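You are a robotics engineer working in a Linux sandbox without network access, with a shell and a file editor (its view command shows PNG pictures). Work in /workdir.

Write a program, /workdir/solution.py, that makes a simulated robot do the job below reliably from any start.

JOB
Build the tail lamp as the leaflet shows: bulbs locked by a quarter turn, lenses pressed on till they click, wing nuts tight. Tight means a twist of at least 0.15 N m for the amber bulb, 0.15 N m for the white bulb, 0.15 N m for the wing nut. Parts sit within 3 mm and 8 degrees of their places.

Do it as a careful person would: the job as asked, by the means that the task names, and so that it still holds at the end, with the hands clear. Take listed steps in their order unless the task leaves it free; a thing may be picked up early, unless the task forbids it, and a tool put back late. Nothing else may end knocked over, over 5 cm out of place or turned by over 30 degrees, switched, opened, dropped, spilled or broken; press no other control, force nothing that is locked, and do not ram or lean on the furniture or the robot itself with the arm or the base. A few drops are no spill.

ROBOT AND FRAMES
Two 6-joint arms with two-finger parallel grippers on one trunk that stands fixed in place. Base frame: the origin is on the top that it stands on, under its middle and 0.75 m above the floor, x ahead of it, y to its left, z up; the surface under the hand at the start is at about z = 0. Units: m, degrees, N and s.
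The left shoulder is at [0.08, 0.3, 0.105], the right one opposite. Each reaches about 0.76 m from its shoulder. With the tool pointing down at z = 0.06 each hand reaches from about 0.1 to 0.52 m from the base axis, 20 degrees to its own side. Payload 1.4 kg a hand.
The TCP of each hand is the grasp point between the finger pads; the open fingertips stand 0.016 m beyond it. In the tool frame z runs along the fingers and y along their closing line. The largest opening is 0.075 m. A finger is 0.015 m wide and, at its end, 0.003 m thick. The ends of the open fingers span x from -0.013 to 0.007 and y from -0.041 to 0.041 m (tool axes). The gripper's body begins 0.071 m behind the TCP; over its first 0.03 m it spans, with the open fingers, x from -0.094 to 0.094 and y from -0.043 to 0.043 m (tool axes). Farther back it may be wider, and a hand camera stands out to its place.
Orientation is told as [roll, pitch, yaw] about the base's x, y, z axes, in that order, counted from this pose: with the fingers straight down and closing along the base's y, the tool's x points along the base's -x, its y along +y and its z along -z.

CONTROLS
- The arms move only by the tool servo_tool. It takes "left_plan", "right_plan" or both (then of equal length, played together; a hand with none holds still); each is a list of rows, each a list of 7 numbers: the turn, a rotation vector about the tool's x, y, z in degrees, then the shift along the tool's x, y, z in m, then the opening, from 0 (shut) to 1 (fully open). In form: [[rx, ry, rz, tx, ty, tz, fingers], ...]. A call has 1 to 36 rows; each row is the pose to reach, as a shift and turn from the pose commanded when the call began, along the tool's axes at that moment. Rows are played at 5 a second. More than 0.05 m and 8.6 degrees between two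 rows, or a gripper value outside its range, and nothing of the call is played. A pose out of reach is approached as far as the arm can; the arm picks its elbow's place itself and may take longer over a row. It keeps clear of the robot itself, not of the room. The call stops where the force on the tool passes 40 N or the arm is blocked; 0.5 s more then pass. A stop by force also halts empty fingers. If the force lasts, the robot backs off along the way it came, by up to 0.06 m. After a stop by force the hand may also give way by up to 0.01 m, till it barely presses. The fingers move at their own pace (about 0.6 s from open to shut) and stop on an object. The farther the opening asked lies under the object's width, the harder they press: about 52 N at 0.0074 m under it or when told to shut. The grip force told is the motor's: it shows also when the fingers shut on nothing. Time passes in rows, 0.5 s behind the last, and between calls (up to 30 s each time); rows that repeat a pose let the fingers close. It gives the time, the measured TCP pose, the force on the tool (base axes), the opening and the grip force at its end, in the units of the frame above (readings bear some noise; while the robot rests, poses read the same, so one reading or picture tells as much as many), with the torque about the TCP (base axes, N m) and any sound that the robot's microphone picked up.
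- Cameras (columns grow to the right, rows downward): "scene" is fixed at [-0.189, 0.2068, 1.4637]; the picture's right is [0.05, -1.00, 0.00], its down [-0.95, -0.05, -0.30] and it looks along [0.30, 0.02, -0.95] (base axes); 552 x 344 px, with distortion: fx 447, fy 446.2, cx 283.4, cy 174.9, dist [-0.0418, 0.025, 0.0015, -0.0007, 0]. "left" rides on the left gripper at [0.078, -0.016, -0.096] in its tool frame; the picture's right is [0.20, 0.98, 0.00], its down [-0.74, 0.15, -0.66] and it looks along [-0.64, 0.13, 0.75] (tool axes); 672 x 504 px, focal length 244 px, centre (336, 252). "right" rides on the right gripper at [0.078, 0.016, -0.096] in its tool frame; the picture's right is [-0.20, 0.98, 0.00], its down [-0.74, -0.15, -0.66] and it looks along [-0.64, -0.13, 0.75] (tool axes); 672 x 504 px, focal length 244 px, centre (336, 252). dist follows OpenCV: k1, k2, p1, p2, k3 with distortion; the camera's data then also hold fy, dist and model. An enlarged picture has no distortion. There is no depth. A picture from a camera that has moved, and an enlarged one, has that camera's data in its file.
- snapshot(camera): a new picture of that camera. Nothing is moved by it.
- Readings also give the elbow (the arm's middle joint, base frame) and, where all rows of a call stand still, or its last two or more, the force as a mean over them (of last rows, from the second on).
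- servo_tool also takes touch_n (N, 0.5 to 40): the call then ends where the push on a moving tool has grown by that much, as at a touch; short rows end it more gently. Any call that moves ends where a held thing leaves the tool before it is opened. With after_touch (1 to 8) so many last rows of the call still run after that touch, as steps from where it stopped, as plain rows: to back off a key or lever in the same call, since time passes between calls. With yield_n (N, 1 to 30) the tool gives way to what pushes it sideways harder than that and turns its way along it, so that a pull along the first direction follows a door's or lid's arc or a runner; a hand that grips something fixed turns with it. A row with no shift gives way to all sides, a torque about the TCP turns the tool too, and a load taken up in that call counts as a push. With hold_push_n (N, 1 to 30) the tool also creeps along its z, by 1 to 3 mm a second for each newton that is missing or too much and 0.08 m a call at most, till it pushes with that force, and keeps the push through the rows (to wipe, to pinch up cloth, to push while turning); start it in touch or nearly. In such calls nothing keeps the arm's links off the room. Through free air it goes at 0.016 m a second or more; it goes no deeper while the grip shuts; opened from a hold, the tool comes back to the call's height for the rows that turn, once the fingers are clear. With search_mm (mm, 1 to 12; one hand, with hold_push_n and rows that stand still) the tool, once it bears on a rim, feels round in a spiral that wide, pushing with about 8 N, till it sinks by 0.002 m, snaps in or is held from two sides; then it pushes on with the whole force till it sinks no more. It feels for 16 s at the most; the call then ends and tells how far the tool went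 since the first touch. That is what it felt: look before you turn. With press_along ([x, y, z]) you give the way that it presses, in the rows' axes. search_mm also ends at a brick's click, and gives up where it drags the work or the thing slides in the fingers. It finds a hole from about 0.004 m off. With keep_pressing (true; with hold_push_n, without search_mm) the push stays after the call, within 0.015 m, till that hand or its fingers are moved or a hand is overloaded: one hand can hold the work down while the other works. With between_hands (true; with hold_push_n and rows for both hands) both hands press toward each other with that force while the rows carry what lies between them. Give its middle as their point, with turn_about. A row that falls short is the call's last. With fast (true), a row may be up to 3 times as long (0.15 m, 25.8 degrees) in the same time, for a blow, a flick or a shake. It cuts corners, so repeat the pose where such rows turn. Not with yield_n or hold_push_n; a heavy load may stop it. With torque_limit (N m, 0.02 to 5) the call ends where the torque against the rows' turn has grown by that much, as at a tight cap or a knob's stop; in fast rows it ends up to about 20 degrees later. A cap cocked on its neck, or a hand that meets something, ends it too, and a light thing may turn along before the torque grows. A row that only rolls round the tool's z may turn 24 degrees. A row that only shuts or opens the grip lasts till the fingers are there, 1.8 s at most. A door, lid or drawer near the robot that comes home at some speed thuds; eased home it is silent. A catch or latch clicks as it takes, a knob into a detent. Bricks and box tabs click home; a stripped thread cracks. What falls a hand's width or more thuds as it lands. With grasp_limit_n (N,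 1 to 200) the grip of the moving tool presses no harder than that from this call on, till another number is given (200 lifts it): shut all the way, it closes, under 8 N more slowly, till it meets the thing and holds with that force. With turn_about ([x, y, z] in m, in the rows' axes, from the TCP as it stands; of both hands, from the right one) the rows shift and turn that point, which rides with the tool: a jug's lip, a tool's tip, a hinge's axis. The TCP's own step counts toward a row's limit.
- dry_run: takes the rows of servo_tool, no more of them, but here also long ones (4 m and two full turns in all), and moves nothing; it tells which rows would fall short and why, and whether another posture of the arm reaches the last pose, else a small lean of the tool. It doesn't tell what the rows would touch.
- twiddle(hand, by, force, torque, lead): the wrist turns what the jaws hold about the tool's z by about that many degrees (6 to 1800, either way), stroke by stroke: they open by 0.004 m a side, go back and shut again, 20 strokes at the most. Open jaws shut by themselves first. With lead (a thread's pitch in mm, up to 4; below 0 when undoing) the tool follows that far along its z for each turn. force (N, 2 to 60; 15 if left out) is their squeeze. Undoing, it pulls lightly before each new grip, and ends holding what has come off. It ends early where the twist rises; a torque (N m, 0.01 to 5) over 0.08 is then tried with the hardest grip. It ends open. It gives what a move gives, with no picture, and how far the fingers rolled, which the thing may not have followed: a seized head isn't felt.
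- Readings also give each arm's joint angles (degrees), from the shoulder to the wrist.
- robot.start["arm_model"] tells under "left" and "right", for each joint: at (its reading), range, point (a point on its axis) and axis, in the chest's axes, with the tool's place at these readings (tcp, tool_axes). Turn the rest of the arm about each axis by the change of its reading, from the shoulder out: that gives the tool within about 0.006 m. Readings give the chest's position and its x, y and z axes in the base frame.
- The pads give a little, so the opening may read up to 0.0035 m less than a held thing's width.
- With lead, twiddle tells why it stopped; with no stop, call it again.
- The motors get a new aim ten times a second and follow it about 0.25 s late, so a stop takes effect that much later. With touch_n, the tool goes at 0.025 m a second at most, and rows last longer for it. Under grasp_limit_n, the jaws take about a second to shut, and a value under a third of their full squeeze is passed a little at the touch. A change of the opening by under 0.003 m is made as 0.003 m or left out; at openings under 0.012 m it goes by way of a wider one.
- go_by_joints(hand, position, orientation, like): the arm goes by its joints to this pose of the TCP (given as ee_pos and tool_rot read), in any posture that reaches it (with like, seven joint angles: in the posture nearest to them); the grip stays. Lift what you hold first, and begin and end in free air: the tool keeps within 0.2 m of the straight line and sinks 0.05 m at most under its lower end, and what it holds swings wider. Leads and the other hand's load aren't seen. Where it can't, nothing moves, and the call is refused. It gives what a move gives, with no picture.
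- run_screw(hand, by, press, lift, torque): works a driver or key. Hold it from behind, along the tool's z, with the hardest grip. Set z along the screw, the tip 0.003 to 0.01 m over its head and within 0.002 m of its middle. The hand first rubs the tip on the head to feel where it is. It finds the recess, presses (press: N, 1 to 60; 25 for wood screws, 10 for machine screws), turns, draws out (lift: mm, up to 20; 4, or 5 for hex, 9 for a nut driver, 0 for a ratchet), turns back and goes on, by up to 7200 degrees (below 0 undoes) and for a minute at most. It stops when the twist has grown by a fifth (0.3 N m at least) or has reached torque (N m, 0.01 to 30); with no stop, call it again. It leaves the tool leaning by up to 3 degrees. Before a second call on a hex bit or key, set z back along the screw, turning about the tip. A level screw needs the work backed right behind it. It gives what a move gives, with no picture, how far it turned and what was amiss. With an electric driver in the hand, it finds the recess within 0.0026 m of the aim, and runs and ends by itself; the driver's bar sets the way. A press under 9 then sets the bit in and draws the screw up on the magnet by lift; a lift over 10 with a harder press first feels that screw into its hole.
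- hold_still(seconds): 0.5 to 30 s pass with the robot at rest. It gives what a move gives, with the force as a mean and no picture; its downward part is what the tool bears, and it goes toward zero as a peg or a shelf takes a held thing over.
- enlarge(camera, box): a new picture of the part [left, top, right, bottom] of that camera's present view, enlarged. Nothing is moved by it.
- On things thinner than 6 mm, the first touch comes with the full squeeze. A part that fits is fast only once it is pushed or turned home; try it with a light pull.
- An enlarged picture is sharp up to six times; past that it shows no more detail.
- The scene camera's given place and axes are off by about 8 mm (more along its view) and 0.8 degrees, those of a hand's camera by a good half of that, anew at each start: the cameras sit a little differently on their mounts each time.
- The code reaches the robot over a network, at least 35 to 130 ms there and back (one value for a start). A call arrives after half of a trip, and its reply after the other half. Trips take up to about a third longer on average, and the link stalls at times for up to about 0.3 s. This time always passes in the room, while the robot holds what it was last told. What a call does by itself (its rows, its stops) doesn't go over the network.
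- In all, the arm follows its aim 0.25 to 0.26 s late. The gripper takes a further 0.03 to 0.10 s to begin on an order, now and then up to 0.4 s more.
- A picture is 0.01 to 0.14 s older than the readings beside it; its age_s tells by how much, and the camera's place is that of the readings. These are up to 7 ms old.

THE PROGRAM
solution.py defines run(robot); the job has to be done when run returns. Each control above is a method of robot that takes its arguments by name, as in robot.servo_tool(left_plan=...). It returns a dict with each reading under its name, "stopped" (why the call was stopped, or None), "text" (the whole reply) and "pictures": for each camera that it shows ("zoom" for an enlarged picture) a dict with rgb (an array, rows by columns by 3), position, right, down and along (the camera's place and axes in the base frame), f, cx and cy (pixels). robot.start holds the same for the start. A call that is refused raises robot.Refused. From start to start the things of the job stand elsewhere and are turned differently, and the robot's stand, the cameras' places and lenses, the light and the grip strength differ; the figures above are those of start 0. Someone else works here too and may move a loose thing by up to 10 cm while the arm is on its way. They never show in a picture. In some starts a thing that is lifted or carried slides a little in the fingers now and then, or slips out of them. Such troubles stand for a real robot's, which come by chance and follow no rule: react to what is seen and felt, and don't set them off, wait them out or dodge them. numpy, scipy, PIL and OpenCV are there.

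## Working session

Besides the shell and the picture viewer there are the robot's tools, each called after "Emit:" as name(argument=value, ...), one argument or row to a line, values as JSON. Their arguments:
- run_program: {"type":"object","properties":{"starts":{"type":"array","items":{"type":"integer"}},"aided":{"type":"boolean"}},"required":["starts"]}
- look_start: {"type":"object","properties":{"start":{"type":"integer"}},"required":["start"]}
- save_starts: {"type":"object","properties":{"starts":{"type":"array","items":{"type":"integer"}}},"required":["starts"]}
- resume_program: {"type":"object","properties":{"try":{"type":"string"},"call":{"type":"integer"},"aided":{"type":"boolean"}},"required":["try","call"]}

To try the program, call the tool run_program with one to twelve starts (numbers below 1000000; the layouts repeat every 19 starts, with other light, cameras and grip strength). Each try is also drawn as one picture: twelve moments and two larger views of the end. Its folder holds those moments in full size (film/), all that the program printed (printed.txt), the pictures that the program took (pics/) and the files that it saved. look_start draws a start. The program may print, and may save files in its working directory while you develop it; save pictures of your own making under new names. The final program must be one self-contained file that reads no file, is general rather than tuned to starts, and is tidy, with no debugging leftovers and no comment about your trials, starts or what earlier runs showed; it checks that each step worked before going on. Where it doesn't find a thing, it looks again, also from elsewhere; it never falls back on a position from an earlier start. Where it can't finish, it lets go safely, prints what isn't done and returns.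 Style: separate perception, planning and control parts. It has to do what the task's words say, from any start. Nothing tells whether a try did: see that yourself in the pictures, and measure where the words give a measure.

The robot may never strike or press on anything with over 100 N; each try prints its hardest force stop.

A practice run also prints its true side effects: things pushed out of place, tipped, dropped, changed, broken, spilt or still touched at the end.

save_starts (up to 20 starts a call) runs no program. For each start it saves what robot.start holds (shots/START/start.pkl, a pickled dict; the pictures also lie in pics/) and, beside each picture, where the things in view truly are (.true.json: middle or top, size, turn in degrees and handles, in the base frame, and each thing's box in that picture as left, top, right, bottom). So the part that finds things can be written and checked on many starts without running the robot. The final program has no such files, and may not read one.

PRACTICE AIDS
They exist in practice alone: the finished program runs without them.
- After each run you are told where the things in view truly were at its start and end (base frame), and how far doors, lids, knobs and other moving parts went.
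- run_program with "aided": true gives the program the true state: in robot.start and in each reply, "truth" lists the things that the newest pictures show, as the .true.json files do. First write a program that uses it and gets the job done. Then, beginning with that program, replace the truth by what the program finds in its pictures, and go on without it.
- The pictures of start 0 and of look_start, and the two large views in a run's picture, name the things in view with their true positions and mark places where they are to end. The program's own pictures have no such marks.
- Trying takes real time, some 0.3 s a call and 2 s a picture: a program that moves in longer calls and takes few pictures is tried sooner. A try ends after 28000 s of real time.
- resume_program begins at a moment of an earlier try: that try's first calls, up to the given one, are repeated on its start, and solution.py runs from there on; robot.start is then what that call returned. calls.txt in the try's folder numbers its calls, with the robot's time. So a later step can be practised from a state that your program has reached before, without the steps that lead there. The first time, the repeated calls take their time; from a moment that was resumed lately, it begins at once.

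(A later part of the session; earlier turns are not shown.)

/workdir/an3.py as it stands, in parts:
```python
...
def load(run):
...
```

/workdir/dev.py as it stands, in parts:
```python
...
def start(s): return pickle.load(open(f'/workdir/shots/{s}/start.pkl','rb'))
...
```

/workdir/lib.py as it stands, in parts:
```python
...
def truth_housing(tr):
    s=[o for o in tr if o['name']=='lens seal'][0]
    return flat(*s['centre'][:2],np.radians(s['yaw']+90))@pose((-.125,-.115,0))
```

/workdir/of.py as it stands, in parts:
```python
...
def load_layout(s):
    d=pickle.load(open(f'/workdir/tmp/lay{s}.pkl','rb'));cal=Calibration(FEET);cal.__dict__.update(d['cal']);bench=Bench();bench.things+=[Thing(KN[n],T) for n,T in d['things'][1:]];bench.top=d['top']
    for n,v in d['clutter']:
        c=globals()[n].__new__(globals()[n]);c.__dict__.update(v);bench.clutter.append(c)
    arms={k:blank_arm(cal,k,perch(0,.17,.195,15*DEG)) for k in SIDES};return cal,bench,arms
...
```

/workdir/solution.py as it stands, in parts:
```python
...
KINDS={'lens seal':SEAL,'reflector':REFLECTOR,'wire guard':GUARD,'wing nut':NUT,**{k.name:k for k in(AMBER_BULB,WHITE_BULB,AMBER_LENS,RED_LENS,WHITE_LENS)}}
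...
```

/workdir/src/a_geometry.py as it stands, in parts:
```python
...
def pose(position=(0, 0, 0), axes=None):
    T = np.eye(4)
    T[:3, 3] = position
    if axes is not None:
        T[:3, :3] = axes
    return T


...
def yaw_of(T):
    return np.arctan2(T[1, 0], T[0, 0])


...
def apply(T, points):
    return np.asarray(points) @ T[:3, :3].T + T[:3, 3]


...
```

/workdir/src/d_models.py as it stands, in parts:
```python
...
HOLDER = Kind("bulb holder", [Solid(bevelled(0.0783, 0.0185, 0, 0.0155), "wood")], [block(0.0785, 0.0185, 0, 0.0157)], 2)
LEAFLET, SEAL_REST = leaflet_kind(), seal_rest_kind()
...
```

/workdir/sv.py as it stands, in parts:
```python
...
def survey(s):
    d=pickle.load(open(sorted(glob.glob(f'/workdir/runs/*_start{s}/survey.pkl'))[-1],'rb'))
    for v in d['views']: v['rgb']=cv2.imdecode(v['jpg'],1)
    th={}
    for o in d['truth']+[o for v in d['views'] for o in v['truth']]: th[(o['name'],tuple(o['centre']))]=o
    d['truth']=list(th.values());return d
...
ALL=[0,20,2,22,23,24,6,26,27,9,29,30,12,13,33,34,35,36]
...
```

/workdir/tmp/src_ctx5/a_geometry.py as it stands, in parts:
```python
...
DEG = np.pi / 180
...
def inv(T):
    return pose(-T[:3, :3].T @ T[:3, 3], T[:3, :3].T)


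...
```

```bash
cd /workdir && cat mk.py build.py && cat exp/h.py exp/truthmap.py exp/init_truth.py
```

```text
"""python3 mk.py exp/x.py [runs/NNN_startS ckname]: builds the experiment, optionally with a checkpoint."""
import sys,glob,base64,build
ck=None
if len(sys.argv)>2:
    f=sorted(glob.glob(glob.glob(f'runs/{sys.argv[2]}*')[0]+f'/ck_*{sys.argv[3]}*.bin'))[-1];print(f);ck=base64.b64encode(open(f,'rb').read()).decode()
s=build.build('exp/truthmap.py','exp/h.py','exp/init_truth.py','exp/y0.py',sys.argv[1])+f'\nCK={ck!r}\n'
compile(s,'solution.py','exec');open('solution.py','w').write(s)
import glob,sys
src=''.join(open(f).read() for f in sorted(glob.glob('/workdir/src/*.py')))
def build(*extra):
    return src+''.join('\n\n'+open('/workdir/'+e).read() for e in extra)
if __name__=='__main__':
    open('/workdir/solution.py','w').write(build(*sys.argv[1:]));compile(build(*sys.argv[1:]),'solution.py','exec')
import pickle,time,io,base64,zlib,traceback,re
np.set_printoptions(precision=2,suppress=True,linewidth=200)
K6=np.array([57.3]*3+[1e3]*3)
OUT=open('out.txt','w')
class Tap:
    n=0;clock=0;last=None;use={}
    def __init__(s,robot): s.r=robot;s.start=robot.start;s.Refused=robot.Refused
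    def __getattr__(s,name):
        f=getattr(s.r,name)
        def call(**kw):
            Tap.n+=1;t=time.time();r=f(**kw);u=Tap.use.setdefault(name,[0,0,0]);u[0]+=1;u[1]+=time.time()-t;u[2]+=min(30,r.get('clock',Tap.clock)-Tap.clock);Tap.clock=r.get('clock',Tap.clock);Tap.last=r
            extra=[l for l in r.get('text','').split('\n') if name not in('snapshot','enlarge') and l.strip() and not re.match(r'\s*(left|right|chest|clock|truth)',l)]
            if extra or r.get('stopped'): P('   <<',name,r.get('stopped'),' | '.join(extra)[:400])
            return r
        return call
def P(*a): print(f'{Tap.n:4d} {Tap.clock:6.1f}',*a,file=OUT,flush=True)
def D6(T,G=np.eye(4)): return difference(T,G)*K6
def _globals():
    g={}
    for k in KINDS.values():
        g['k'+k.name]=k
        for i,gr in enumerate(k.grasps): g[f'g{k.name}{i}']=gr
    g['HOUSING']=HOUSING
    for c in(Calibration,Arm,Bench,Thing,Load,Block,Solid,Grasp): g['c'+c.__name__]=c
    return g
def dump(job,name):
    ids={id(v):k for k,v in _globals().items()};ids[id(job.robot)]='robot'
    class Pk(pickle.Pickler):
        def persistent_id(s,o): return ids.get(id(o))
    b=io.BytesIO();Pk(b).dump(dict(n=Tap.n,cal=job.calibration.__dict__,bench=job.bench.__dict__,arms={h:{k:v for k,v in a.__dict__.items() if k!='calibration'} for h,a in job.arms.items()},working=job.hands.working,more=getattr(job,'more',None)))
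    open(f'ck_{Tap.n:04d}_{name}.bin','wb').write(zlib.compress(b.getvalue()));P('CHECKPOINT',name)
def restore(job,blob):
    g=_globals();g['robot']=job.robot
    class Up(pickle.Unpickler):
        def persistent_load(s,k): return g[k]
    d=Up(io.BytesIO(zlib.decompress(base64.b64decode(blob)))).load()
    Tap.n=d['n'];job.calibration.__dict__.update(d['cal']);job.bench.__dict__.update(d['bench']);job.hands.working=d['working'];job.more=d['more']
    for h,a in job.arms.items(): a.__dict__.update(d['arms'][h])
REC=[]
def skey(so):
    if so is HOUSING: return 'HOUSING'
    if so is PALM: return 'PALM'
    for k,f in FINGERS.items():
        if so is f: return f'FINGERS[{k}]'
    for n,k in KINDS.items():
        if so is k.solids: return f'KINDS[{n!r}].solids'
        if so is k.standing_solids: return f'KINDS[{n!r}].standing_solids'
    return '[]'
_fit=fit_outline;DRAW=[True]
def fit_outline(views,T,solids,scene,steps,pivot=None,reaches=None,**kw):
    f=_fit(views,T,solids,scene,steps,pivot,reaches,**kw)
    if DRAW[0]:
        name='housing' if solids is HOUSING else next((k.name.replace(' ','_') for k in KINDS.values() if solids is k.solids or solids is k.standing_solids),'other')
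        v=views[0];P('     fit',name,f.count,round(f.score,2),f.step*K6)
        REC.append(dict(n=Tap.n,name=name,jpg=cv2.imencode('.jpg',v.rgb.astype(np.uint8),[1,95])[1],f=v.focal,c=v.centre,cam=v.pose.copy(),grip=[(a,skey(b)) for a,b in v.gripper],T=T,solids=skey(solids),scene=[(a,skey(b)) for a,b in scene],steps=steps,pivot=pivot,out=f.pose,score=f.score))
        im=v.rgb.astype(np.uint8).copy();o=Outline(v,f.pose,solids,scene,4)
        if len(o.points):
            d,w=o.edges(4)
            for p,e,t in zip(o.pixels,d,w): cv2.circle(im,(int(p[0]*4),int(p[1]*4)),4,(0,0,255) if t>.3 and abs(e)<1.5 else (255,0,0),-1,shift=2)
        cv2.imwrite(f'f{Tap.n:04d}_{name}.jpg',im[...,::-1],[1,88])
    return f
def trace(cls,*names):
    for name in names:
        def wrap_(f,name=name):
            def g(*a,**k):
                try: r=f(*a,**k)
                except Trouble as e: P('  !!',name,e);raise
                P('  ',name,r if isinstance(r,(bool,float,np.floating,np.bool_,str,tuple)) else '');return r
            return g
        setattr(cls,name,wrap_(getattr(cls,name)))
def state(arm,tag=''):
    P('  ST',tag,'tcp',arm.tool[:3,3]*1e3,'w',round(arm.width*1e3,1),'slack',arm.slack/DEG,'F',arm.force,'T',arm.torque,*(['load',D6(arm.tool@arm.load.pose)] if arm.load else []))
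def shot(job,arm,around=None,reach=.06,tag='shot'):
    v=job.eyes.view(arm,around,reach);cv2.imwrite(f'f{Tap.n:04d}_{tag}.jpg',v.rgb.astype(np.uint8)[...,::-1],[1,90]);return v
def run(robot):
    job=Job(Tap(robot));job.more=None;t0=time.time();c0=time.process_time()
    try:
        if CK: restore(job,CK)
        experiment(job)
    except Exception: P(traceback.format_exc());print(traceback.format_exc()[-600:])
    P('END real',round(time.time()-t0),'cpu',round(time.process_time()-c0),{k:np.round(v).tolist() for k,v in Tap.use.items()});pickle.dump(REC,open('rec.pkl','wb'))
KINDS={'lens seal':SEAL,'reflector':REFLECTOR,'wire guard':GUARD,'wing nut':NUT,**{k.name:k for k in(AMBER_BULB,WHITE_BULB,AMBER_LENS,RED_LENS,WHITE_LENS)}}
def things_from_truth(tr,H):
    out=[]
    for o in tr:
        T=inv(H)@flat(*o['centre'][:2],o['yaw']*DEG);k=KINDS.get(o['name'])
        if k is None: continue
        if k in(SEAL,GUARD): T=T@flat(0,0,np.pi/2)
        T=T@k.rests[0] if o['tilt']>45 else T@pose(EZ*max(0,o['foot_top_z'][0]))
        out.append(Thing(k,T))
    return out
def init_truth(job):
    tr=job.robot.start['truth'];se=[o for o in tr if o['name']=='lens seal'][0]
    H=flat(*se['centre'][:2],np.radians(se['yaw']+90))@pose((-.125,-.115,0));job.calibration.start_from(inv(H))
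    job.bench.things+=things_from_truth(tr,H)
    for a in job.arms.values(): job.hands.park(a)
    for h,arm in job.arms.items():
        q=np.vstack([job.planner.outlooks(arm,np.array((0,y,.03)),(.11,.14,.2),(0,.35,.7)) for y in(-.06,.06)])
        pick=[0]
        while len(pick)<min(6,len(q)): pick.append(int(np.argmax(norm((q[:,None]-q[pick])*(1,1,1,1,1,.5)).min(1))))
        for k,qq in enumerate(sorted(q[pick],key=lambda q:q[5])):
            job.hands.travel(arm,qq);job.eyes.anchor(arm,job.eyes.view(arm))
            if k==2: job.eyes.measure_fingertips(arm)
        for part in job.bench.things:
            if part.kind and min(SIDES,key=lambda k:norm(part.middle-job.calibration.foot(k)[:3,3]))==h and tilt_of(part.pose)>1 and job.hands.look_at(arm,part.middle):
                v=job.eyes.view(arm,part.middle,.04);DRAW[0]=False
                fs=[job.eyes.fit_part(arm,v,part,flat(*part.middle[:2],y)@flat(*-apply(part.kind.rests[0],part.kind.middle)[:2])@part.kind.rests[0],freedom((0,0,15*DEG),(.004,.004,0))) for y in np.arange(12)*30*DEG]
                DRAW[0]=True;part.pose=max(fs,key=lambda f:f.score).pose;P(part.kind.name,np.array([f.score for f in fs]))
                part.pose=job.eyes.fit_part(arm,v,part,part.pose,freedom((0,0,2*DEG),(.001,.001,0))).pose
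```

```bash
cd /workdir && cat exp/y0.py exp/y11.py exp/s1.py && ls exp && cat of.py t29.py lib.py sv.py show.py
```

```text
trace(Hands,'take','close_on','sink','put_down');trace(Arm,'settle')
def sight(job,arm,at,reach=.06):
    job.eyes.anchor(arm,job.eyes.view(arm,at*(1,.6,0)+EZ*.03,.13));job.eyes.measure_load(arm);state(arm,'sight')
def line_up(job,arm,goal,mouth,hover,tol=.5*MM,heading=1*DEG,reach=.06,looks=3):
    load=arm.load;H=job.hands;at=apply(goal,load.part.kind.middle)+EZ*mouth/2
    def above(h):
        point=load.pose[:3,3];J=arm.jacobian(point)[:,1]
        return nudged(shifted(goal,EZ*mouth),J/J[5]*h)@inv(load.pose)
    H.travel_to(arm,shifted(goal@inv(load.pose),EZ*(mouth+hover)));sight(job,arm,at,reach)
    arm.glide(above(.004),.008,rest=2)
    for k in range(looks):
        sight(job,arm,at,reach);n=Tap.n
        arm.settle(above(.003),load.pose[:3,3],tol,heading=heading);state(arm,'settled')
        if Tap.n==n: break
def carry(job,part,goal):
    for k in range(4):
        hop=job.planner.route(part,goal);P('HOP',part.kind.name,hop.arm.side,hop.final,D6(hop.source@hop.grasp.tool,pose(axes=TOOL_DOWN)),D6(hop.target@hop.grasp.tool,pose(axes=TOOL_DOWN)))
        twin=inv(part.pose)@hop.source
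        job.hands.look_at(hop.arm,part.middle,hop.arm.joints_for(hop.source@hop.grasp.tool))
        job.eyes.measure(hop.arm,part,3*MM,3*DEG)
        job.hands.take(hop.arm,part,hop.grasp,part.pose@twin);state(hop.arm,'taken')
        if hop.final: return hop.arm,hop.target
        job.hands.put_down(hop.arm,hop.target)
def builtin(arm,rows=5,**kw):
    r=arm.robot.servo_tool(**{arm.side+'_plan':[[0,0,0,0,0,0,arm.opening/FULL_OPENING]]*rows},**kw);arm.read(r);arm.aim,arm.aim_known=arm.reading.copy(),False;return r
def height(arm): return (arm.tool@arm.load.pose)[2,3]
def insert(job,arm,goal,mouth,hover,forces,heading=1*DEG,reach=.06):
    pt=arm.load.pose[:3,3]
    for k in range(3):
        line_up(job,arm,goal,mouth,hover,tol=.4*MM,heading=heading,reach=reach)
        job.hands.sink(arm,.007,pt);state(arm,'sunk')
        for f in forces:
            if height(arm)<goal[2,3]+mouth-.003: return True
            job.hands.push(arm,f,pt,.4);state(arm,f'push{f}')
        if height(arm)<goal[2,3]+mouth-.003: return True
        sight(job,arm,apply(goal,EZ*mouth),reach);arm.relax();job.hands.rise(arm,.012)
    raise Trouble('not in')
def check(job,arm,part,goal,reach=.06):
    v=job.eyes.view(arm,apply(goal,part.kind.middle),reach);part.pose=goal;job.eyes.anchor(arm,v)
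    f=job.eyes.fit_part(arm,v,part,goal,freedom(1*DEG,1.5*MM));P('CHECK',part.kind.name,D6(f.pose,goal));part.fitted=True
def nearest(job,kind,goal): return min(job.bench.loose(kind),key=lambda p:norm(p.pose[:3,3]-goal[:3,3]))
def tru(job,arm,name,near):
    r=arm.robot.snapshot(camera=arm.side);B=job.calibration.base
    os=[o for o in r.get('truth',[]) if name in o['name']]
    if not os: P('  TRUTH none');return
    o=min(os,key=lambda o:norm(apply(B,o['centre'])-near));P('  TRUTH',o['name'],apply(B,o['centre'])*1e3,'yaw',o['yaw'],'tilt',o['tilt'],o['foot_top_z'],'toolyaw',round(yaw_of(arm.tool@pose(axes=TOOL_DOWN))/DEG,1))
def twist(job,part,grasps,wanted,squeeze,lead,name,push=0):
    H=job.hands;arm,grasp,tools=job.planner.stroke(part,grasps,wanted);P('STROKE',arm.side,[g is grasp for g in grasps].index(True),len(tools)*7.5-7.5,round(yaw_of(tools[0]@pose(axes=TOOL_DOWN))/DEG))
    arm.opening=grasp.opening;H.travel_to(arm,shifted(tools[0],EZ*.015));job.eyes.anchor(arm,job.eyes.view(arm,part.pose[:3,3],.07))
    arm.glide(tools[0],.008);arm.settle(tools[0],tolerance=1*MM,tries=3);arm.grip(0,squeeze);state(arm,'gripped');tru(job,arm,name,part.middle)
    T0=arm.tool;ax=part.pose[:3,3]
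    for k in range(1,len(tools)):
        if k%3 and k<len(tools)-1: continue
        a=k*7.5*DEG;arm.glide(nudged(pose(ax),np.r_[0,0,-a,0,0,-lead*a/2/np.pi-push])@pose(-ax)@T0,learn=False,rest=1);state(arm,'turn')
        if np.abs(arm.slack[5])>2.6*DEG or arm.torque[2]>.4: break
    tru(job,arm,name,part.middle);done=difference(arm.tool,T0)[2]
    arm.relax();arm.grip(grasp.opening);H.rise(arm,.02);return done
def shapes(job,at,n,tag,reach=.05):
    for h,arm in job.arms.items():
        q=job.planner.outlooks(arm,at,(.06,.09),(0,.35,.7,-.3))
        if not len(q): continue
        pick=[0]
        while len(pick)<min(n,len(q)): pick.append(int(np.argmax(norm((q[:,None]-q[pick])*(1,1,1,1,1,.5)).min(1))))
        for qq in sorted(q[pick],key=lambda q:q[5]):
            job.hands.travel(arm,qq);job.eyes.anchor(arm,job.eyes.view(arm,EZ*.03,.13));v=job.eyes.view(arm,at,reach)
            REC.append(dict(n=Tap.n,name=tag,jpg=cv2.imencode('.jpg',v.rgb.astype(np.uint8),[1,97])[1],f=v.focal,c=v.centre,cam=v.pose.copy(),grip=[(a,skey(b)) for a,b in v.gripper],solids='[]',scene=[(a,skey(b)) for a,b in job.bench.scene()]))
HUB=[pinch((0,0,.008),.003-abs(l)*2e-5,0,l,.013,.020) for l in range(-8,37,4)]
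def stroke(job,part,grips,wanted,squeeze,pitch):
    H=job.hands;arm,tools=job.planner.stroke(part,grips,wanted);P('STROKE',arm.side,len(tools)*7.5-7.5,round(yaw_of(tools[0]@pose(axes=TOOL_DOWN))/DEG),'z',round(part.pose[2,3]*1e3,2))
    arm.opening=grips[0].opening;H.travel_to(arm,shifted(tools[0],EZ*.017));v=job.eyes.view(arm,part.middle,.07);job.eyes.anchor(arm,v)
    arm.glide(tools[0],.008);arm.settle(tools[0],tolerance=1.5*MM,heading=3*DEG,tries=2);arm.grip(0,squeeze);state(arm,'gripped')
    off=np.r_[0,0,0,(arm.tool-tools[0])[:3,3]];T0=arm.tool
    path=np.array([nudged(T,off-np.r_[0,0,0,0,0,pitch*k*7.5/360+.0005]) for k,T in enumerate(tools)][1:])
    try: arm.follow(arm.joints_for(path),learn=False,torque_limit=.25);stop=False
    except Interrupted as e: stop=True
    state(arm,'turned');tru(job,arm,'nut',part.middle)
    done=-((yaw_of(T0)-yaw_of(arm.tool)+.5)%(2*np.pi)-.5);part.pose=part.pose@flat(0,0,done,done/2/np.pi*pitch);P('DONE',done/DEG)
    if stop:
        dump(job,'stop');T0=arm.tool;ax=part.pose[:3,3]
        for k in range(1,13):
            if k==7: arm.grip(0,200)
            arm.glide(nudged(pose(ax),np.r_[0,0,-k*3*DEG,0,0,0])@pose(-ax)@T0,learn=False,rest=2);state(arm,'more');tru(job,arm,'nut',ax)
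            if arm.torque[2]>2.5: break
    arm.relax();arm.grip(grips[0].opening);H.rise(arm,.017);tru(job,arm,'nut',part.middle);return stop
def experiment(job):
    part=[t for t in job.bench.things if t.kind is NUT and t.fitted][0]
    for k in range(4):
        if stroke(job,part,HUB,180*DEG,30,.001): break
    dump(job,'tight')
def experiment(job):
    DRAW[0]=False;V=[];t0=time.time();tr=list(job.robot.start.get('truth',[]))
    def keep(arm,tag):
        r=job.robot.snapshot(camera=arm.side);p=r['pictures'][arm.side]
        V.append(dict(tag=tag,side=arm.side,reading=arm.reading,aim=arm.aim,width=arm.width,jpg=cv2.imencode('.jpg',p['rgb'],[1,97])[1],f=p['f'],cx=p['cx'],cy=p['cy'],truth=r.get('truth',[]),other=job.planner.other(arm).reading))
    for a in job.arms.values():
        keep(a,'start');a.take_aim();a.follow([perch(0,.17,.195,15*DEG)])
    for h,arm in job.arms.items():
        o=1 if h=='left' else -1
        for roll,swings in((90,(-55,-25,5,35,65,95)),(-90,(70,40,10,-20,-50))):
            for sw in swings:
                arm.follow([perch(o*sw*DEG,.17,.195,15*DEG,o*roll*DEG)],.045,8*DEG,rest=1);keep(arm,'sweep')
        arm.follow([perch(o*50*DEG,.17,.195,15*DEG)],.045,8*DEG)
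        job.eyes.measure_fingertips(arm)
    pickle.dump(dict(views=V,truth=tr,tips=job.calibration.fingertips),open('survey.pkl','wb'));print('wall',round(t0)%10000,round(time.time())%10000,Tap.clock)
base.py
e1.py
e2.py
e3.py
e4.py
h.py
init_truth.py
kin.py
s1.py
truthmap.py
x0.py
x1.py
y0.py
y1.py
y10.py
y11.py
y2.py
y3.py
y4.py
y5.py
y6.py
y7.py
y8.py
y9.py
"""offline job from a recorded survey"""
from sv import *
class NoRobot: start=None
def blank_arm(cal,side,reading,aim=None,width=.075):
    a=Arm.__new__(Arm);a.side,a.calibration,a.reading,a.aim,a.width,a.opening,a.load,a.correction=side,cal,reading,reading if aim is None else aim,width,width,None,np.eye(4);return a
def offline(s):
    d=survey(s);cal=Calibration(FEET);cal.fingertips=d['tips'];cal.solve();bench=Bench();eyes=Eyes(None,bench,cal);scout=Scout(bench,cal,eyes)
    shots=[Shot(blank_arm(cal,v['side'],v['reading'],v['aim'],v['width']),blank_arm(cal,SIDES[1-SIDES.index(v['side'])],v['other']),mkview(cal,v)) for v in d['views']]
    return d,cal,bench,scout,shots
KN={k.name:k for k in FIXTURES+PARTS+[LAMP]}
def save_layout(s,cal,bench): pickle.dump(dict(cal=cal.__dict__,things=[(t.kind.name,t.pose) for t in bench.things],top=bench.top,clutter=[(type(c).__name__,c.__dict__) for c in bench.clutter]),open(f'/workdir/tmp/lay{s}.pkl','wb'))
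def load_layout(s):
    d=pickle.load(open(f'/workdir/tmp/lay{s}.pkl','rb'));cal=Calibration(FEET);cal.__dict__.update(d['cal']);bench=Bench();bench.things+=[Thing(KN[n],T) for n,T in d['things'][1:]];bench.top=d['top']
    for n,v in d['clutter']:
        c=globals()[n].__new__(globals()[n]);c.__dict__.update(v);bench.clutter.append(c)
    arms={k:blank_arm(cal,k,perch(0,.17,.195,15*DEG)) for k in SIDES};return cal,bench,arms
def plot(cal,bench,c=.003,extra=()):
    xs,ys=np.arange(.45,-.42,-c),np.arange(.62,-.8,-c);im=np.full((len(xs),len(ys),3),235,np.uint8)
    def lay(blocks,z,col):
        P=np.stack(np.broadcast_arrays(xs[:,None],ys[None],z),-1)
        if blocks: im[np.min([b.distance(P) for b in blocks],0)<.0015]=col
    for z,col in((.01,(190,190,255)),(.04,(130,130,255)),(.1,(70,70,200)),(.5,(0,0,90))): lay(bench.clutter,z,col)
    lay(cal.fixed_blocks(),.005,(0,0,0))
    for t in bench.things:
        for so in t.kind.looks(t.pose):
            if so.radius:
                p=apply(t.pose,so.points);cv2.fillConvexPoly(im,np.round(cv2.convexHull(np.c_[(.62-p[:,1])/c,(.45-p[:,0])/c].astype(np.float32))).astype(np.int32),[int(v*.85) for v in list(COLOURS.values())[so.material]])
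    for p in extra: cv2.circle(im,(int((.62-p[1])/c),int((.45-p[0])/c)),2,(255,0,255),-1)
    return im
from of import *
ims=[]
for s in map(int,sys.argv[1:]) if sys.argv[1:] else ALL:
    d,cal,bench,scout,shots=offline(s);t=time.time();ok=scout.find_housing(shots);t1=time.time();H=truth_housing(d['truth'])
    log=[];c0=scout.confirm
    def cf(S,th): r=c0(S,th);log.append((th,r));return r
    scout.confirm=cf;scout.take_stock(shots);tr=things_from_truth(d['truth'],H);save_layout(s,cal,bench)
    err=[min([norm((t.middle-th.middle)[:2]) for t in tr if t.kind is th.kind] or [0])*1e3 for th in bench.things if th.kind.grasps]
    print(s,ok,len(cal.sightings),(difference(cal.base,inv(H))*K6)[2:5],'t',round(t1-t),round(time.time()-t1),'missing',[k.name for k in scout.missing(FIXTURES+PARTS)],'err',np.round(err).astype(int))
    print('    weak',[(th.kind.name,round(float(r),2)) for th,r in log if th in bench.things and r<.75],'false',[(th.kind.name,round(float(r),2)) for th,r in log if th not in bench.things and r>.4],flush=True)
    ims.append(plot(cal,bench))
import os;grid(ims,3,os.environ.get("O","/workdir/tmp/a.png"))
import glob,pickle,json,time,sys
for _f in sorted(glob.glob('/workdir/src/*.py')): exec(compile(open(_f).read(),_f,'exec'))
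from dev import start,truth,loadpic
from PIL import Image
np.set_printoptions(precision=2,suppress=True,linewidth=170)
K6=np.array([57.3]*3+[1e3]*3)
def draw(view,T,solids,scene=(),sc=1.5,reach=4,im=None):
    if im is None: im=cv2.resize(view.rgb.astype(np.uint8),None,fx=sc,fy=sc,interpolation=cv2.INTER_CUBIC)
    o=Outline(view,T,solids,scene,4)
    if len(o.points):
        d,w=o.edges(reach)
        for p,e,t in zip(o.pixels,d,w):
            q=(p+.5)*sc-.5
            cv2.circle(im,(int(q[0]*4),int(q[1]*4)),4,(0,0,255) if t>.3 and abs(e)<1.5 else (255,0,0),-1,shift=2)
    return im
def grid(ims,cols,out='/workdir/tmp/a.png',sc=1):
    h=max(i.shape[0] for i in ims);w=max(i.shape[1] for i in ims);rows=-(-len(ims)//cols);M=np.zeros((h*rows,w*cols,3),np.uint8)
    for k,i in enumerate(ims): M[k//cols*h:k//cols*h+i.shape[0],k%cols*w:k%cols*w+i.shape[1]]=i
    if sc!=1: M=cv2.resize(M,None,fx=sc,fy=sc,interpolation=cv2.INTER_AREA)
    Image.fromarray(M).save(out)
def truth_housing(tr):
    s=[o for o in tr if o['name']=='lens seal'][0]
    return flat(*s['centre'][:2],np.radians(s['yaw']+90))@pose((-.125,-.115,0))
from lib import *
exec(open('/workdir/exp/truthmap.py').read())
FEET={"left": np.array((0.06, 0.3, 0)), "right": np.array((0.06, -0.3, 0))}
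def survey(s):
    d=pickle.load(open(sorted(glob.glob(f'/workdir/runs/*_start{s}/survey.pkl'))[-1],'rb'))
    for v in d['views']: v['rgb']=cv2.imdecode(v['jpg'],1)
    th={}
    for o in d['truth']+[o for v in d['views'] for o in v['truth']]: th[(o['name'],tuple(o['centre']))]=o
    d['truth']=list(th.values());return d
def mkview(cal,v):
    m=cal.mount(v['side']);return View(v,cal.camera(v['side'],v['reading'],v['aim'])[0],[(inv(m)@T,so) for T,so in gripper_scene(v['width'])])
def calibrated(s,verbose=False):
    d=survey(s);cal=Calibration(FEET);H=truth_housing(d['truth']);cal.start_from(inv(H));cal.fingertips=d['tips'];cal.solve()
    def seen(v):
        w=mkview(cal,v);return len(Outline(w,np.eye(4),HOUSING,[],5).points)
    for v in sorted(d['views'],key=seen,reverse=True):
        if seen(v)<60: continue
        w=mkview(cal,v);f=fit_outline([w],np.eye(4),HOUSING,[],1.3*cal.doubt(v['side'],v['reading'],v['aim']),w.pose[:3,3])
        if verbose: print(v['side'],f.count,round(f.score,2),f.step*K6)
        if f.score>.45 and f.count*f.score>50: cal.add_sighting(v['side'],v['reading'],v['aim'],inv(f.pose)@w.pose,f.information)
    return d,cal,H
ALL=[0,20,2,22,23,24,6,26,27,9,29,30,12,13,33,34,35,36]
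class Stance:
    def __init__(s,cal,side,reading): s.joints=cal.true_joints(side,reading,reading);s.foot=cal.foot(side)
def robot_scene(cal,v):
    o=SIDES[1-SIDES.index(v['side'])]
    b=[p.placed(cal.base) for p in ROBOT_BLOCKS]+[p.placed(cal.foot(k)) for k in SIDES for p in FOOT_BLOCKS]+arm_blocks(Stance(cal,o,v['other']))+arm_blocks(Stance(cal,v['side'],v['reading']))[:1]
    return [(np.eye(4),[p.solid() for p in b])]
def sights(d,cal):
    V=[mkview(cal,v) for v in d['views']];ref={k:table_shade([w for w,v in zip(V,d['views']) if v['side']==k]) for k in SIDES}
    return [Sight(w,ref[v['side']],robot_scene(cal,v)) for w,v in zip(V,d['views'])]
PAL=np.array([(60,150,60),(30,30,30),(140,140,160),(255,255,255),(170,120,70),(255,120,0),(255,255,0),(220,0,0),(0,0,255)],np.float32)
"""python3 show.py RUN cols scale pattern...  -> tmp/a.png"""
import sys,glob,os
from PIL import Image,ImageDraw
r=glob.glob(f'/workdir/runs/{sys.argv[1]}*')[0];cols=int(sys.argv[2]);sc=float(sys.argv[3]);fs=[]
for p in sys.argv[4:]:
    if '-' in p and p.replace('-','').isdigit():
        a,b=map(int,p.split('-'));fs+=[f for f in sorted(glob.glob(r+'/f[0-9]*.jpg')) if a<=int(os.path.basename(f)[1:].split('_')[0])<=b]
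    else: fs+=sorted(glob.glob(f'{r}/{p}' if '/' in p else f'{r}/f*{p}*.jpg'))
w,h=int(672*sc),int(504*sc);M=Image.new('RGB',(w*cols,h*(-(-len(fs)//cols))));d=ImageDraw.Draw(M)
for k,f in enumerate(fs):
    im=Image.open(f).convert('RGB');s=min(w/im.width,h/im.height);M.paste(im.resize((int(im.width*s),int(im.height*s)),Image.LANCZOS),(k%cols*w,k//cols*h));d.text((k%cols*w+3,k//cols*h+3),os.path.basename(f)[:-4],fill=(255,0,255))
M.save('/workdir/tmp/a.png');print(len(fs))
```

```bash
cd /workdir && for f in y2 y3 y5 y7 y8 y9; do echo "## $f"; cat exp/$f.py; done | cut -c1-330
```

```text
## y2
def experiment(job):
    arm=job.arms['left'];goal=flat(0,0,0,FLOOR);part=arm.load.part;pt=arm.load.pose[:3,3]
    insert(job,arm,goal,.008,.014,(5,10),.4*DEG,.11)
    job.hands.push(arm,5,pt);state(arm,'down');arm.relax();job.hands.let_go(arm,.022);job.hands.rise(arm,.035);check(job,arm,part,goal,.11);dump(job,'seal')
    for y in SOCKETS:
        goal=flat(0,y,0,FLOOR);part=nearest(job,REFLECTOR,goal)
        arm,goal=carry(job,part,shifted(goal,EZ*.002));goal[2,3]=FLOOR;pt=arm.load.pose[:3,3];dump(job,'held')
        insert(job,arm,goal,.014,.015,(4,8),5*DEG)
        arm.glide(goal@inv(arm.load.pose),.006);state(arm,'glid');job.hands.push(arm,5,pt);state(arm,'down');arm.relax()
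        job.hands.let_go(arm,.053);job.hands.rise(arm,.035);check(job,arm,part,goal);dump(job,'refl')
## y3
def experiment(job):
    arm=job.arms['left'];H=job.hands;part=[t for t in job.bench.things if t.kind is SEAL][0];goal=flat(0,0,0,FLOOR)
    arm.opening=.059;T=pose((0,0,.035+FINGERTIP),TOOL_DOWN)
    H.travel_to(arm,shifted(T,EZ*.025));job.eyes.anchor(arm,job.eyes.view(arm,EZ*.04,.11));arm.glide(shifted(T,EZ*.005),.008);state(arm,'over')
    for f in(5,10,20,30):
        H.push(arm,f,(0,0,FINGERTIP));state(arm,f'push{f}')
    arm.relax();H.rise(arm,.035);check(job,arm,part,goal,.11);dump(job,'seal')
    for y in SOCKETS:
        goal=flat(0,y,0,FLOOR);part=nearest(job,REFLECTOR,goal)
        arm,goal=carry(job,part,shifted(goal,EZ*.001));goal[2,3]=FLOOR;pt=arm.load.pose[:3,3];dump(job,'held')
        insert(job,arm,goal,.014,.015,(3,6),5*DEG)
        arm.glide(shifted(goal,EZ*.001)@inv(arm.load.pose),.006);state(arm,'glid');arm.relax()
        job.hands.let_go(arm,.052);job.hands.rise(arm,.035);check(job,arm,part,goal);dump(job,'refl')
## y5
def over(job,arm,at,yaw,opening):
    arm.opening=opening;T=pose(at,tool_axes(yaw));job.hands.travel_to(arm,shifted(T,EZ*.035))
    job.eyes.anchor(arm,job.eyes.view(arm,at-EZ*.03,.08));arm.glide(T,.008);arm.settle(T,tolerance=1*MM,tries=3);return T
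def experiment(job):
    H=job.hands;arm=job.arms['left']
    for y,mode in zip(SOCKETS,('own','twiddle','twist')):
        at=np.array((0,y,.0355+.033+.008));T=over(job,arm,at,-20*DEG,.04);arm.grip(0,25);state(arm,'gripped');tru(job,arm,'bulb',at)
        if mode=='own':
            for k in range(1,8):
                arm.glide(nudged(T,np.r_[0,0,-20*DEG*k,0,0,-.001*min(k,4)]),learn=False,rest=2);state(arm,'turn');tru(job,arm,'bulb',at)
            arm.relax();arm.grip(0,52)
            T=arm.tool
            for k in range(1,3):
                arm.glide(nudged(T,np.r_[0,0,-8*DEG*k,0,0,0]),learn=False,rest=2);state(arm,'hard');tru(job,arm,'bulb',at)
            arm.relax();H.push(arm,-8,(0,0,0));state(arm,'pull');tru(job,arm,'bulb',at);arm.relax()
        elif mode=='twiddle':
            r=arm.robot.twiddle(hand='left',by=150,force=20,torque=.3);arm.read(r);arm.aim,arm.aim_known=arm.reading.copy(),False;state(arm,'tw');tru(job,arm,'bulb',at)
        else:
            r=arm.robot.servo_tool(left_plan=[[0,0,6*k,0,0,0,0] for k in range(1,24)],hold_push_n=6,torque_limit=.3);arm.read(r);arm.aim,arm.aim_known=arm.reading.copy(),False;state(arm,'tw');tru(job,arm,'bulb',at)
        arm.grip(.04);H.rise(arm,.035);tru(job,arm,'bulb',at)
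    dump(job,'turned')
## y7
def experiment(job):
    H=job.hands;gs=[pinch((0,0,.033),.008,0,l,.026,.04) for l in(0,12,-12)]
    for part in [t for t in job.bench.things if t.kind in(AMBER_BULB,WHITE_BULB)]:
        twist(job,part,gs,120*DEG,25,.006,'bulb');part.pose[2,3]=.034
    dump(job,'turned');shapes(job,np.array((0,.062,.06)),3,'bulbshape',.035);dump(job,'shaped')
    for y,kind in zip(SOCKETS,(AMBER_LENS,RED_LENS,WHITE_LENS)):
        goal=flat(0,y,0,.035);part=nearest(job,kind,goal)
        arm,goal=carry(job,part,shifted(goal,EZ*.001));goal[2,3]=.035;pt=arm.load.pose[:3,3];dump(job,'held')
        line_up(job,arm,goal,.011,.04,tol=.5*MM,heading=.7*DEG,reach=.08);tru(job,arm,'lens',goal[:3,3]+EZ*.04)
        for k in range(2): H.sink(arm,.006,pt);state(arm,'sunk')
        for f in(4,8,14,20,27):
            H.push(arm,f,pt,.6);state(arm,f'push{f}');tru(job,arm,'lens',goal[:3,3]+EZ*.03)
        arm.relax();H.let_go(arm,.066);H.rise(arm,.035);check(job,arm,part,goal,.08);dump(job,'lens')
## y8
def experiment(job):
    H=job.hands;arm=job.arms['right'];arm.opening=.02
    T=pose((0,-.062,.087+FINGERTIP),tool_axes(90*DEG));H.travel_to(arm,shifted(T,EZ*.02));job.eyes.anchor(arm,job.eyes.view(arm,EZ*.03,.13));arm.glide(shifted(T,EZ*.004),.008)
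    for f in(8,14,20,26):
        H.push(arm,f,(0,0,FINGERTIP),.6);state(arm,f'push{f}')
        if 'snap' in arm.said: break
    arm.relax();H.rise(arm,.025);arm.opening=.075
    shapes(job,np.array((0,0,.06)),4,'lensshape',.1);dump(job,'lenses')
    goal=flat(0,0,0,FLOOR);part=nearest(job,GUARD,goal)
    arm,goal=carry(job,part,shifted(goal,EZ*.001));goal[2,3]=FLOOR;pt=arm.load.pose[:3,3];dump(job,'held')
    line_up(job,arm,goal,.013,.05,tol=.4*MM,heading=.2*DEG);tru(job,arm,'guard',goal[:3,3]+EZ*.04);dump(job,'up')
    for k in range(2): H.sink(arm,.006,pt);state(arm,'sunk')
    for f in(3,6,10):
        H.push(arm,f,pt,.6);state(arm,f'push{f}');tru(job,arm,'guard',goal[:3,3]+EZ*.03)
    arm.relax();H.let_go(arm,.075);H.rise(arm,.035);check(job,arm,part,goal,.14);dump(job,'guard')
## y9
def experiment(job):
    H=job.hands
    nuts=job.bench.loose(NUT);[P('nut',D6(n.pose)) for n in nuts]
    part=max(nuts,key=lambda n:tilt_of(n.pose));goal=flat(0,-.126,0,.044)
    arm,goal=carry(job,part,goal);pt=arm.load.pose[:3,3];dump(job,'held')
    goal[2,3]=.04
    line_up(job,arm,goal,.005,.025,tol=.4*MM,heading=2*DEG);tru(job,arm,'nut',goal[:3,3]);shot(job,arm,goal[:3,3],.025);dump(job,'up')
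    H.sink(arm,.007,pt);state(arm,'sunk');tru(job,arm,'nut',goal[:3,3]);shot(job,arm,goal[:3,3],.025)
    for f in(3,6):
        H.push(arm,f,pt,.6);state(arm,f'push{f}');tru(job,arm,'nut',goal[:3,3]);shot(job,arm,goal[:3,3],.025)
    dump(job,'on')
```

```bash
cd /workdir && python3 - <<'E'
import pickle,numpy as np
np.set_printoptions(precision=4,suppress=True,linewidth=170)
import glob
for f in sorted(glob.glob('shots/*/start.pkl'))[:4]:
    d=pickle.load(open(f,'rb'))
    print(f,d['chest position'],d['chest axes'])
    for s in ('left','right'):
        m=d['arm_model'][s]; print(s,{k:(v if k not in('range',) else '') for k,v in m.items() if k in('point','tcp')})
E
ls shots
```

```text
shots/0/start.pkl [-0.0002, -0.0002, 0.105] [[1.0, 0.0, 0.0], [0.0, 1.0, 0.0], [0.0, 0.0, 1.0]]
left {'point': [[0.06, 0.3, -0.0409], [0.08, 0.2998, 0.0], [0.08, 0.2998, 0.0], [0.1915, 0.2985, 0.2393], [0.4436, 0.2957, 0.2474], [0.4822, 0.2953, 0.173], [0.4423, 0.2953, 0.1381]], 'tcp': [0.3968, 0.2933, 0.0077]}
right {'point': [[0.06, -0.3, -0.0409], [0.08, -0.2998, 0.0], [0.08, -0.2998, 0.0], [0.1954, -0.2985, 0.2375], [0.447, -0.2957, 0.2556], [0.4852, -0.2953, 0.1809], [0.4451, -0.2954, 0.1463]], 'tcp': [0.3989, -0.2936, 0.0161]}
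shots/1/start.pkl [-0.0001, 0.0002, 0.105] [[1.0, 0.0, 0.0], [0.0, 1.0, 0.0], [0.0, 0.0, 1.0]]
left {'point': [[0.06, 0.3, -0.0409], [0.08, 0.2998, 0.0], [0.08, 0.2998, 0.0], [0.1922, 0.2987, 0.239], [0.4443, 0.2961, 0.2482], [0.4833, 0.2958, 0.1739], [0.4436, 0.2957, 0.1389]], 'tcp': [0.3988, 0.2936, 0.0082]}
right {'point': [[0.06, -0.3, -0.0409], [0.08, -0.2998, 0.0], [0.08, -0.2998, 0.0], [0.1948, -0.2988, 0.2377], [0.4464, -0.2966, 0.2557], [0.4845, -0.2963, 0.1809], [0.4444, -0.2962, 0.1464]], 'tcp': [0.3979, -0.2941, 0.0163]}
shots/10/start.pkl [-0.0, 0.0001, 0.1051] [[1.0, 0.0, 0.0], [0.0, 1.0, 0.0], [0.0, 0.0, 1.0]]
left {'point': [[0.06, 0.3, -0.0409], [0.08, 0.2998, 0.0], [0.08, 0.2998, 0.0], [0.1919, 0.2987, 0.2392], [0.4439, 0.2962, 0.2476], [0.4828, 0.2958, 0.1732], [0.4429, 0.2958, 0.1383]], 'tcp': [0.3977, 0.294, 0.0077]}
right {'point': [[0.06, -0.3, -0.0409], [0.08, -0.2998, 0.0], [0.08, -0.2998, 0.0], [0.1952, -0.2986, 0.2376], [0.4468, -0.296, 0.2559], [0.485, -0.2957, 0.1812], [0.445, -0.2956, 0.1466]], 'tcp': [0.3987, -0.2933, 0.0164]}
shots/11/start.pkl [-0.0001, 0.0002, 0.1052] [[1.0, 0.0, 0.0], [0.0, 1.0, 0.0], [0.0, 0.0, 1.0]]
left {'point': [[0.06, 0.3, -0.0409], [0.08, 0.2997, 0.0], [0.08, 0.2997, 0.0], [0.1915, 0.2984, 0.2393], [0.4436, 0.2955, 0.2484], [0.4827, 0.2951, 0.1743], [0.4431, 0.295, 0.1392]], 'tcp': [0.3985, 0.293, 0.0084]}
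right {'point': [[0.06, -0.3, -0.0409], [0.08, -0.2998, 0.0], [0.08, -0.2998, 0.0], [0.1953, -0.2989, 0.2375], [0.4468, -0.297, 0.256], [0.4852, -0.2967, 0.1814], [0.4452, -0.2966, 0.1467]], 'tcp': [0.3993, -0.2946, 0.0164]}
0
1
10
11
12
13
14
15
16
17
2
3
4
5
6
7
8
9
```

```bash
cd /workdir && rm -rf tmp/src_ctx6 && cp -r src tmp/src_ctx6 && cat > t32.py <<'E'
from of import *
for s in ALL:
    d=survey(s);cal,bench,arms=load_layout(s)
    print(s,'base',np.round(cal.x[40:]*[1e3,1e3,57.3]),[(np.round(t.pose[:2,3]*1e3).tolist(),round(yaw_of(t.pose)/DEG)) for t in bench.things if t.kind is LEAFLET],'holder',[(np.round(t.pose[:2,3]*1e3).tolist(),round(yaw_of(t.pose)/DEG)) for t in bench.things if t.kind is HOLDER])
    H=truth_housing(d['truth'])
    print('     ',[(o['name'],np.round(apply(inv(H),o['centre'])*1e3).tolist()) for o in d['truth'] if o['name'] not in KINDS][:6])
E
python3 t32.py | cut -c1-330
```

```text
0 base [-330. -278.    0.] [([196.0, -795.0], 0), ([189.0, -34.0], 1)] holder [([0.0, 296.0], 0)]
      [('slider block', [90.0, -525.0, 9.0]), ('boot band', [70.0, -625.0, 5.0]), ('slider block', [30.0, -525.0, 9.0]), ('rubber boot', [-50.0, -630.0, 25.0]), ('cross pin', [-49.0, -525.0, 15.0]), ('striped drive cup', [40.0, -975.0, 40.0])]
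20 base [-327.   18.    0.] [([398.0, 364.0], 0), ([179.0, -70.0], 0)] holder [([1.0, 296.0], 0)]
      [('slider block', [90.0, -525.0, 9.0]), ('slider block', [30.0, -525.0, 9.0]), ('tail lamp leaflet', [269.0, -69.0, 133.0]), ('boot band', [70.0, -625.0, 5.0]), ('rubber boot', [-50.0, -630.0, 25.0]), ('cross pin', [-49.0, -525.0, 15.0])]
2 base [-318.   21.   -1.] [([184.0, 8.0], 1), ([-154.0, 602.0], 90)] holder [([-1.0, 295.0], 0)]
      [('slider block', [90.0, -525.0, 9.0]), ('slider block', [30.0, -525.0, 9.0]), ('tail lamp leaflet', [280.0, 11.0, 133.0]), ('cross pin', [-49.0, -525.0, 15.0]), ('boot band', [70.0, -625.0, 5.0]), ('pressure plate', [-65.0, 865.0, 10.0])]
22 base [-333.  -81.   -0.] [([200.0, -808.0], 0), ([199.0, -1.0], 0)] holder [([1.0, 296.0], 0)]
      [('slider block', [90.0, -525.0, 9.0]), ('slider block', [30.0, -525.0, 9.0]), ('cross pin', [-49.0, -525.0, 15.0]), ('rubber boot', [-50.0, -630.0, 25.0])]
23 base [-329.  -75.    0.] [([187.0, -765.0], 0), ([193.0, -13.0], 0)] holder [([-0.0, 295.0], 0)]
      [('slider block', [90.0, -525.0, 9.0]), ('slider block', [30.0, -525.0, 9.0]), ('cross pin', [-49.0, -525.0, 15.0]), ('rubber boot', [-50.0, -630.0, 25.0])]
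24 base [-336.  -81.   -1.] [([185.0, 98.0], -2), ([190.0, -757.0], 0)] holder [([0.0, 295.0], 0)]
      [('slider block', [102.0, -539.0, 9.0]), ('slider block', [42.0, -541.0, 9.0]), ('cross pin', [-37.0, -542.0, 15.0]), ('rubber boot', [-36.0, -647.0, 25.0])]
6 base [-184.  224.  -45.] [([196.0, 2.0], 0), ([401.0, 372.0], 0)] holder [([-0.0, 296.0], 0)]
      [('tail lamp leaflet', [287.0, -19.0, 133.0]), ('slider block', [17.0, -539.0, 9.0]), ('slider block', [77.0, -541.0, 9.0]), ('boot band', [55.0, -641.0, 5.0]), ('cross pin', [-62.0, -538.0, 15.0])]
26 base [-316.  -79.   -1.] [([199.0, -805.0], 0), ([182.0, 22.0], 2)] holder [([1.0, 296.0], 0)]
      [('slider block', [90.0, -525.0, 9.0]), ('slider block', [30.0, -525.0, 9.0]), ('cross pin', [-49.0, -525.0, 15.0]), ('rubber boot', [-50.0, -630.0, 25.0])]
27 base [-325.   20.   -1.] [([203.0, -736.0], 0), ([178.0, 84.0], -1)] holder [([2.0, 297.0], 0)]
      [('slider block', [90.0, -525.0, 9.0]), ('slider block', [30.0, -525.0, 9.0]), ('cross pin', [-49.0, -525.0, 15.0]), ('tail lamp leaflet', [271.0, 82.0, 133.0]), ('rubber boot', [-50.0, -630.0, 25.0])]
9 base [-323. -278.   -1.] [([193.0, -796.0], 0), ([185.0, 36.0], -1)] holder [([0.0, 296.0], 0)]
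      [('slider block', [90.0, -525.0, 9.0]), ('boot band', [70.0, -625.0, 5.0]), ('slider block', [30.0, -525.0, 9.0]), ('rubber boot', [-50.0, -630.0, 25.0]), ('cross pin', [-49.0, -525.0, 15.0]), ('striped drive cup', [40.0, -975.0, 40.0])]
29 base [-336.  118.    1.] [([192.0, 60.0], 1), ([395.0, 480.0], 0)] holder [([-1.0, 294.0], 0)]
      [('tail lamp leaflet', [283.0, 62.0, 133.0]), ('slider block', [90.0, -525.0, 9.0]), ('cross pin', [-49.0, -525.0, 15.0]), ('slider block', [30.0, -525.0, 9.0]), ('pressure plate', [-65.0, 865.0, 10.0]), ('rubber boot', [-50.0, -630.0, 25.0])]
30 base [-325.  -79.   -0.] [([195.0, -803.0], 0), ([179.0, 1.0], -1)] holder [([1.0, 296.0], 0)]
      [('slider block', [90.0, -525.0, 9.0]), ('slider block', [30.0, -525.0, 9.0]), ('cross pin', [-49.0, -525.0, 15.0]), ('boot band', [70.0, -625.0, 5.0]), ('rubber boot', [-50.0, -630.0, 25.0])]
12 base [-319.  -81.    1.] [([198.0, -799.0], 0), ([188.0, 53.0], 1)] holder [([0.0, 295.0], 0)]
      [('slider block', [90.0, -525.0, 9.0]), ('slider block', [30.0, -525.0, 9.0]), ('cross pin', [-49.0, -525.0, 15.0]), ('rubber boot', [-50.0, -630.0, 25.0])]
13 base [-324.  117.   -0.] [([189.0, -9.0], -2), ([400.0, 357.0], -1)] holder [([-1.0, 297.0], 0)]
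      [('tail lamp leaflet', [280.0, -11.0, 133.0]), ('slider block', [90.0, -525.0, 9.0]), ('cross pin', [-49.0, -525.0, 15.0]), ('slider block', [30.0, -525.0, 9.0]), ('pressure plate', [-65.0, 865.0, 10.0]), ('rubber boot', [-50.0, -630.0, 25.0])]
33 base [-323.   21.   -0.] [([195.0, -738.0], 0), ([184.0, -49.0], -2)] holder [([-0.0, 292.0], 0)]
      [('slider block', [90.0, -525.0, 9.0]), ('slider block', [30.0, -525.0, 9.0]), ('tail lamp leaflet', [275.0, -52.0, 133.0]), ('boot band', [70.0, -625.0, 5.0]), ('cross pin', [-49.0, -525.0, 15.0]), ('rubber boot', [-50.0, -630.0, 25.0])]
34 base [-337.  -81.    3.] [([191.0, -754.0], 0), ([-400.0, -4.0], 179)] holder [([1.0, 295.0], 0)]
      [('slider block', [90.0, -525.0, 9.0]), ('slider block', [30.0, -525.0, 9.0]), ('cross pin', [-49.0, -525.0, 15.0]), ('rubber boot', [-50.0, -630.0, 25.0])]
35 base [-332.  120.    0.] [([396.0, 374.0], 0), ([180.0, 17.0], -1)] holder [([-1.0, 294.0], 0)]
      [('tail lamp leaflet', [273.0, -48.0, 133.0]), ('slider block', [90.0, -525.0, 9.0]), ('slider block', [30.0, -525.0, 9.0]), ('pressure plate', [-65.0, 865.0, 10.0]), ('cross pin', [-49.0, -525.0, 15.0]), ('rubber boot', [-50.0, -630.0, 25.0])]
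36 base [-333.   14.    1.] [([201.0, -742.0], 0), ([181.0, 8.0], 2)] holder [([3.0, 297.0], 0)]
      [('slider block', [90.0, -525.0, 9.0]), ('slider block', [30.0, -525.0, 9.0]), ('cross pin', [-49.0, -525.0, 15.0]), ('tail lamp leaflet', [275.0, 12.0, 133.0]), ('rubber boot', [-50.0, -630.0, 25.0])]
```

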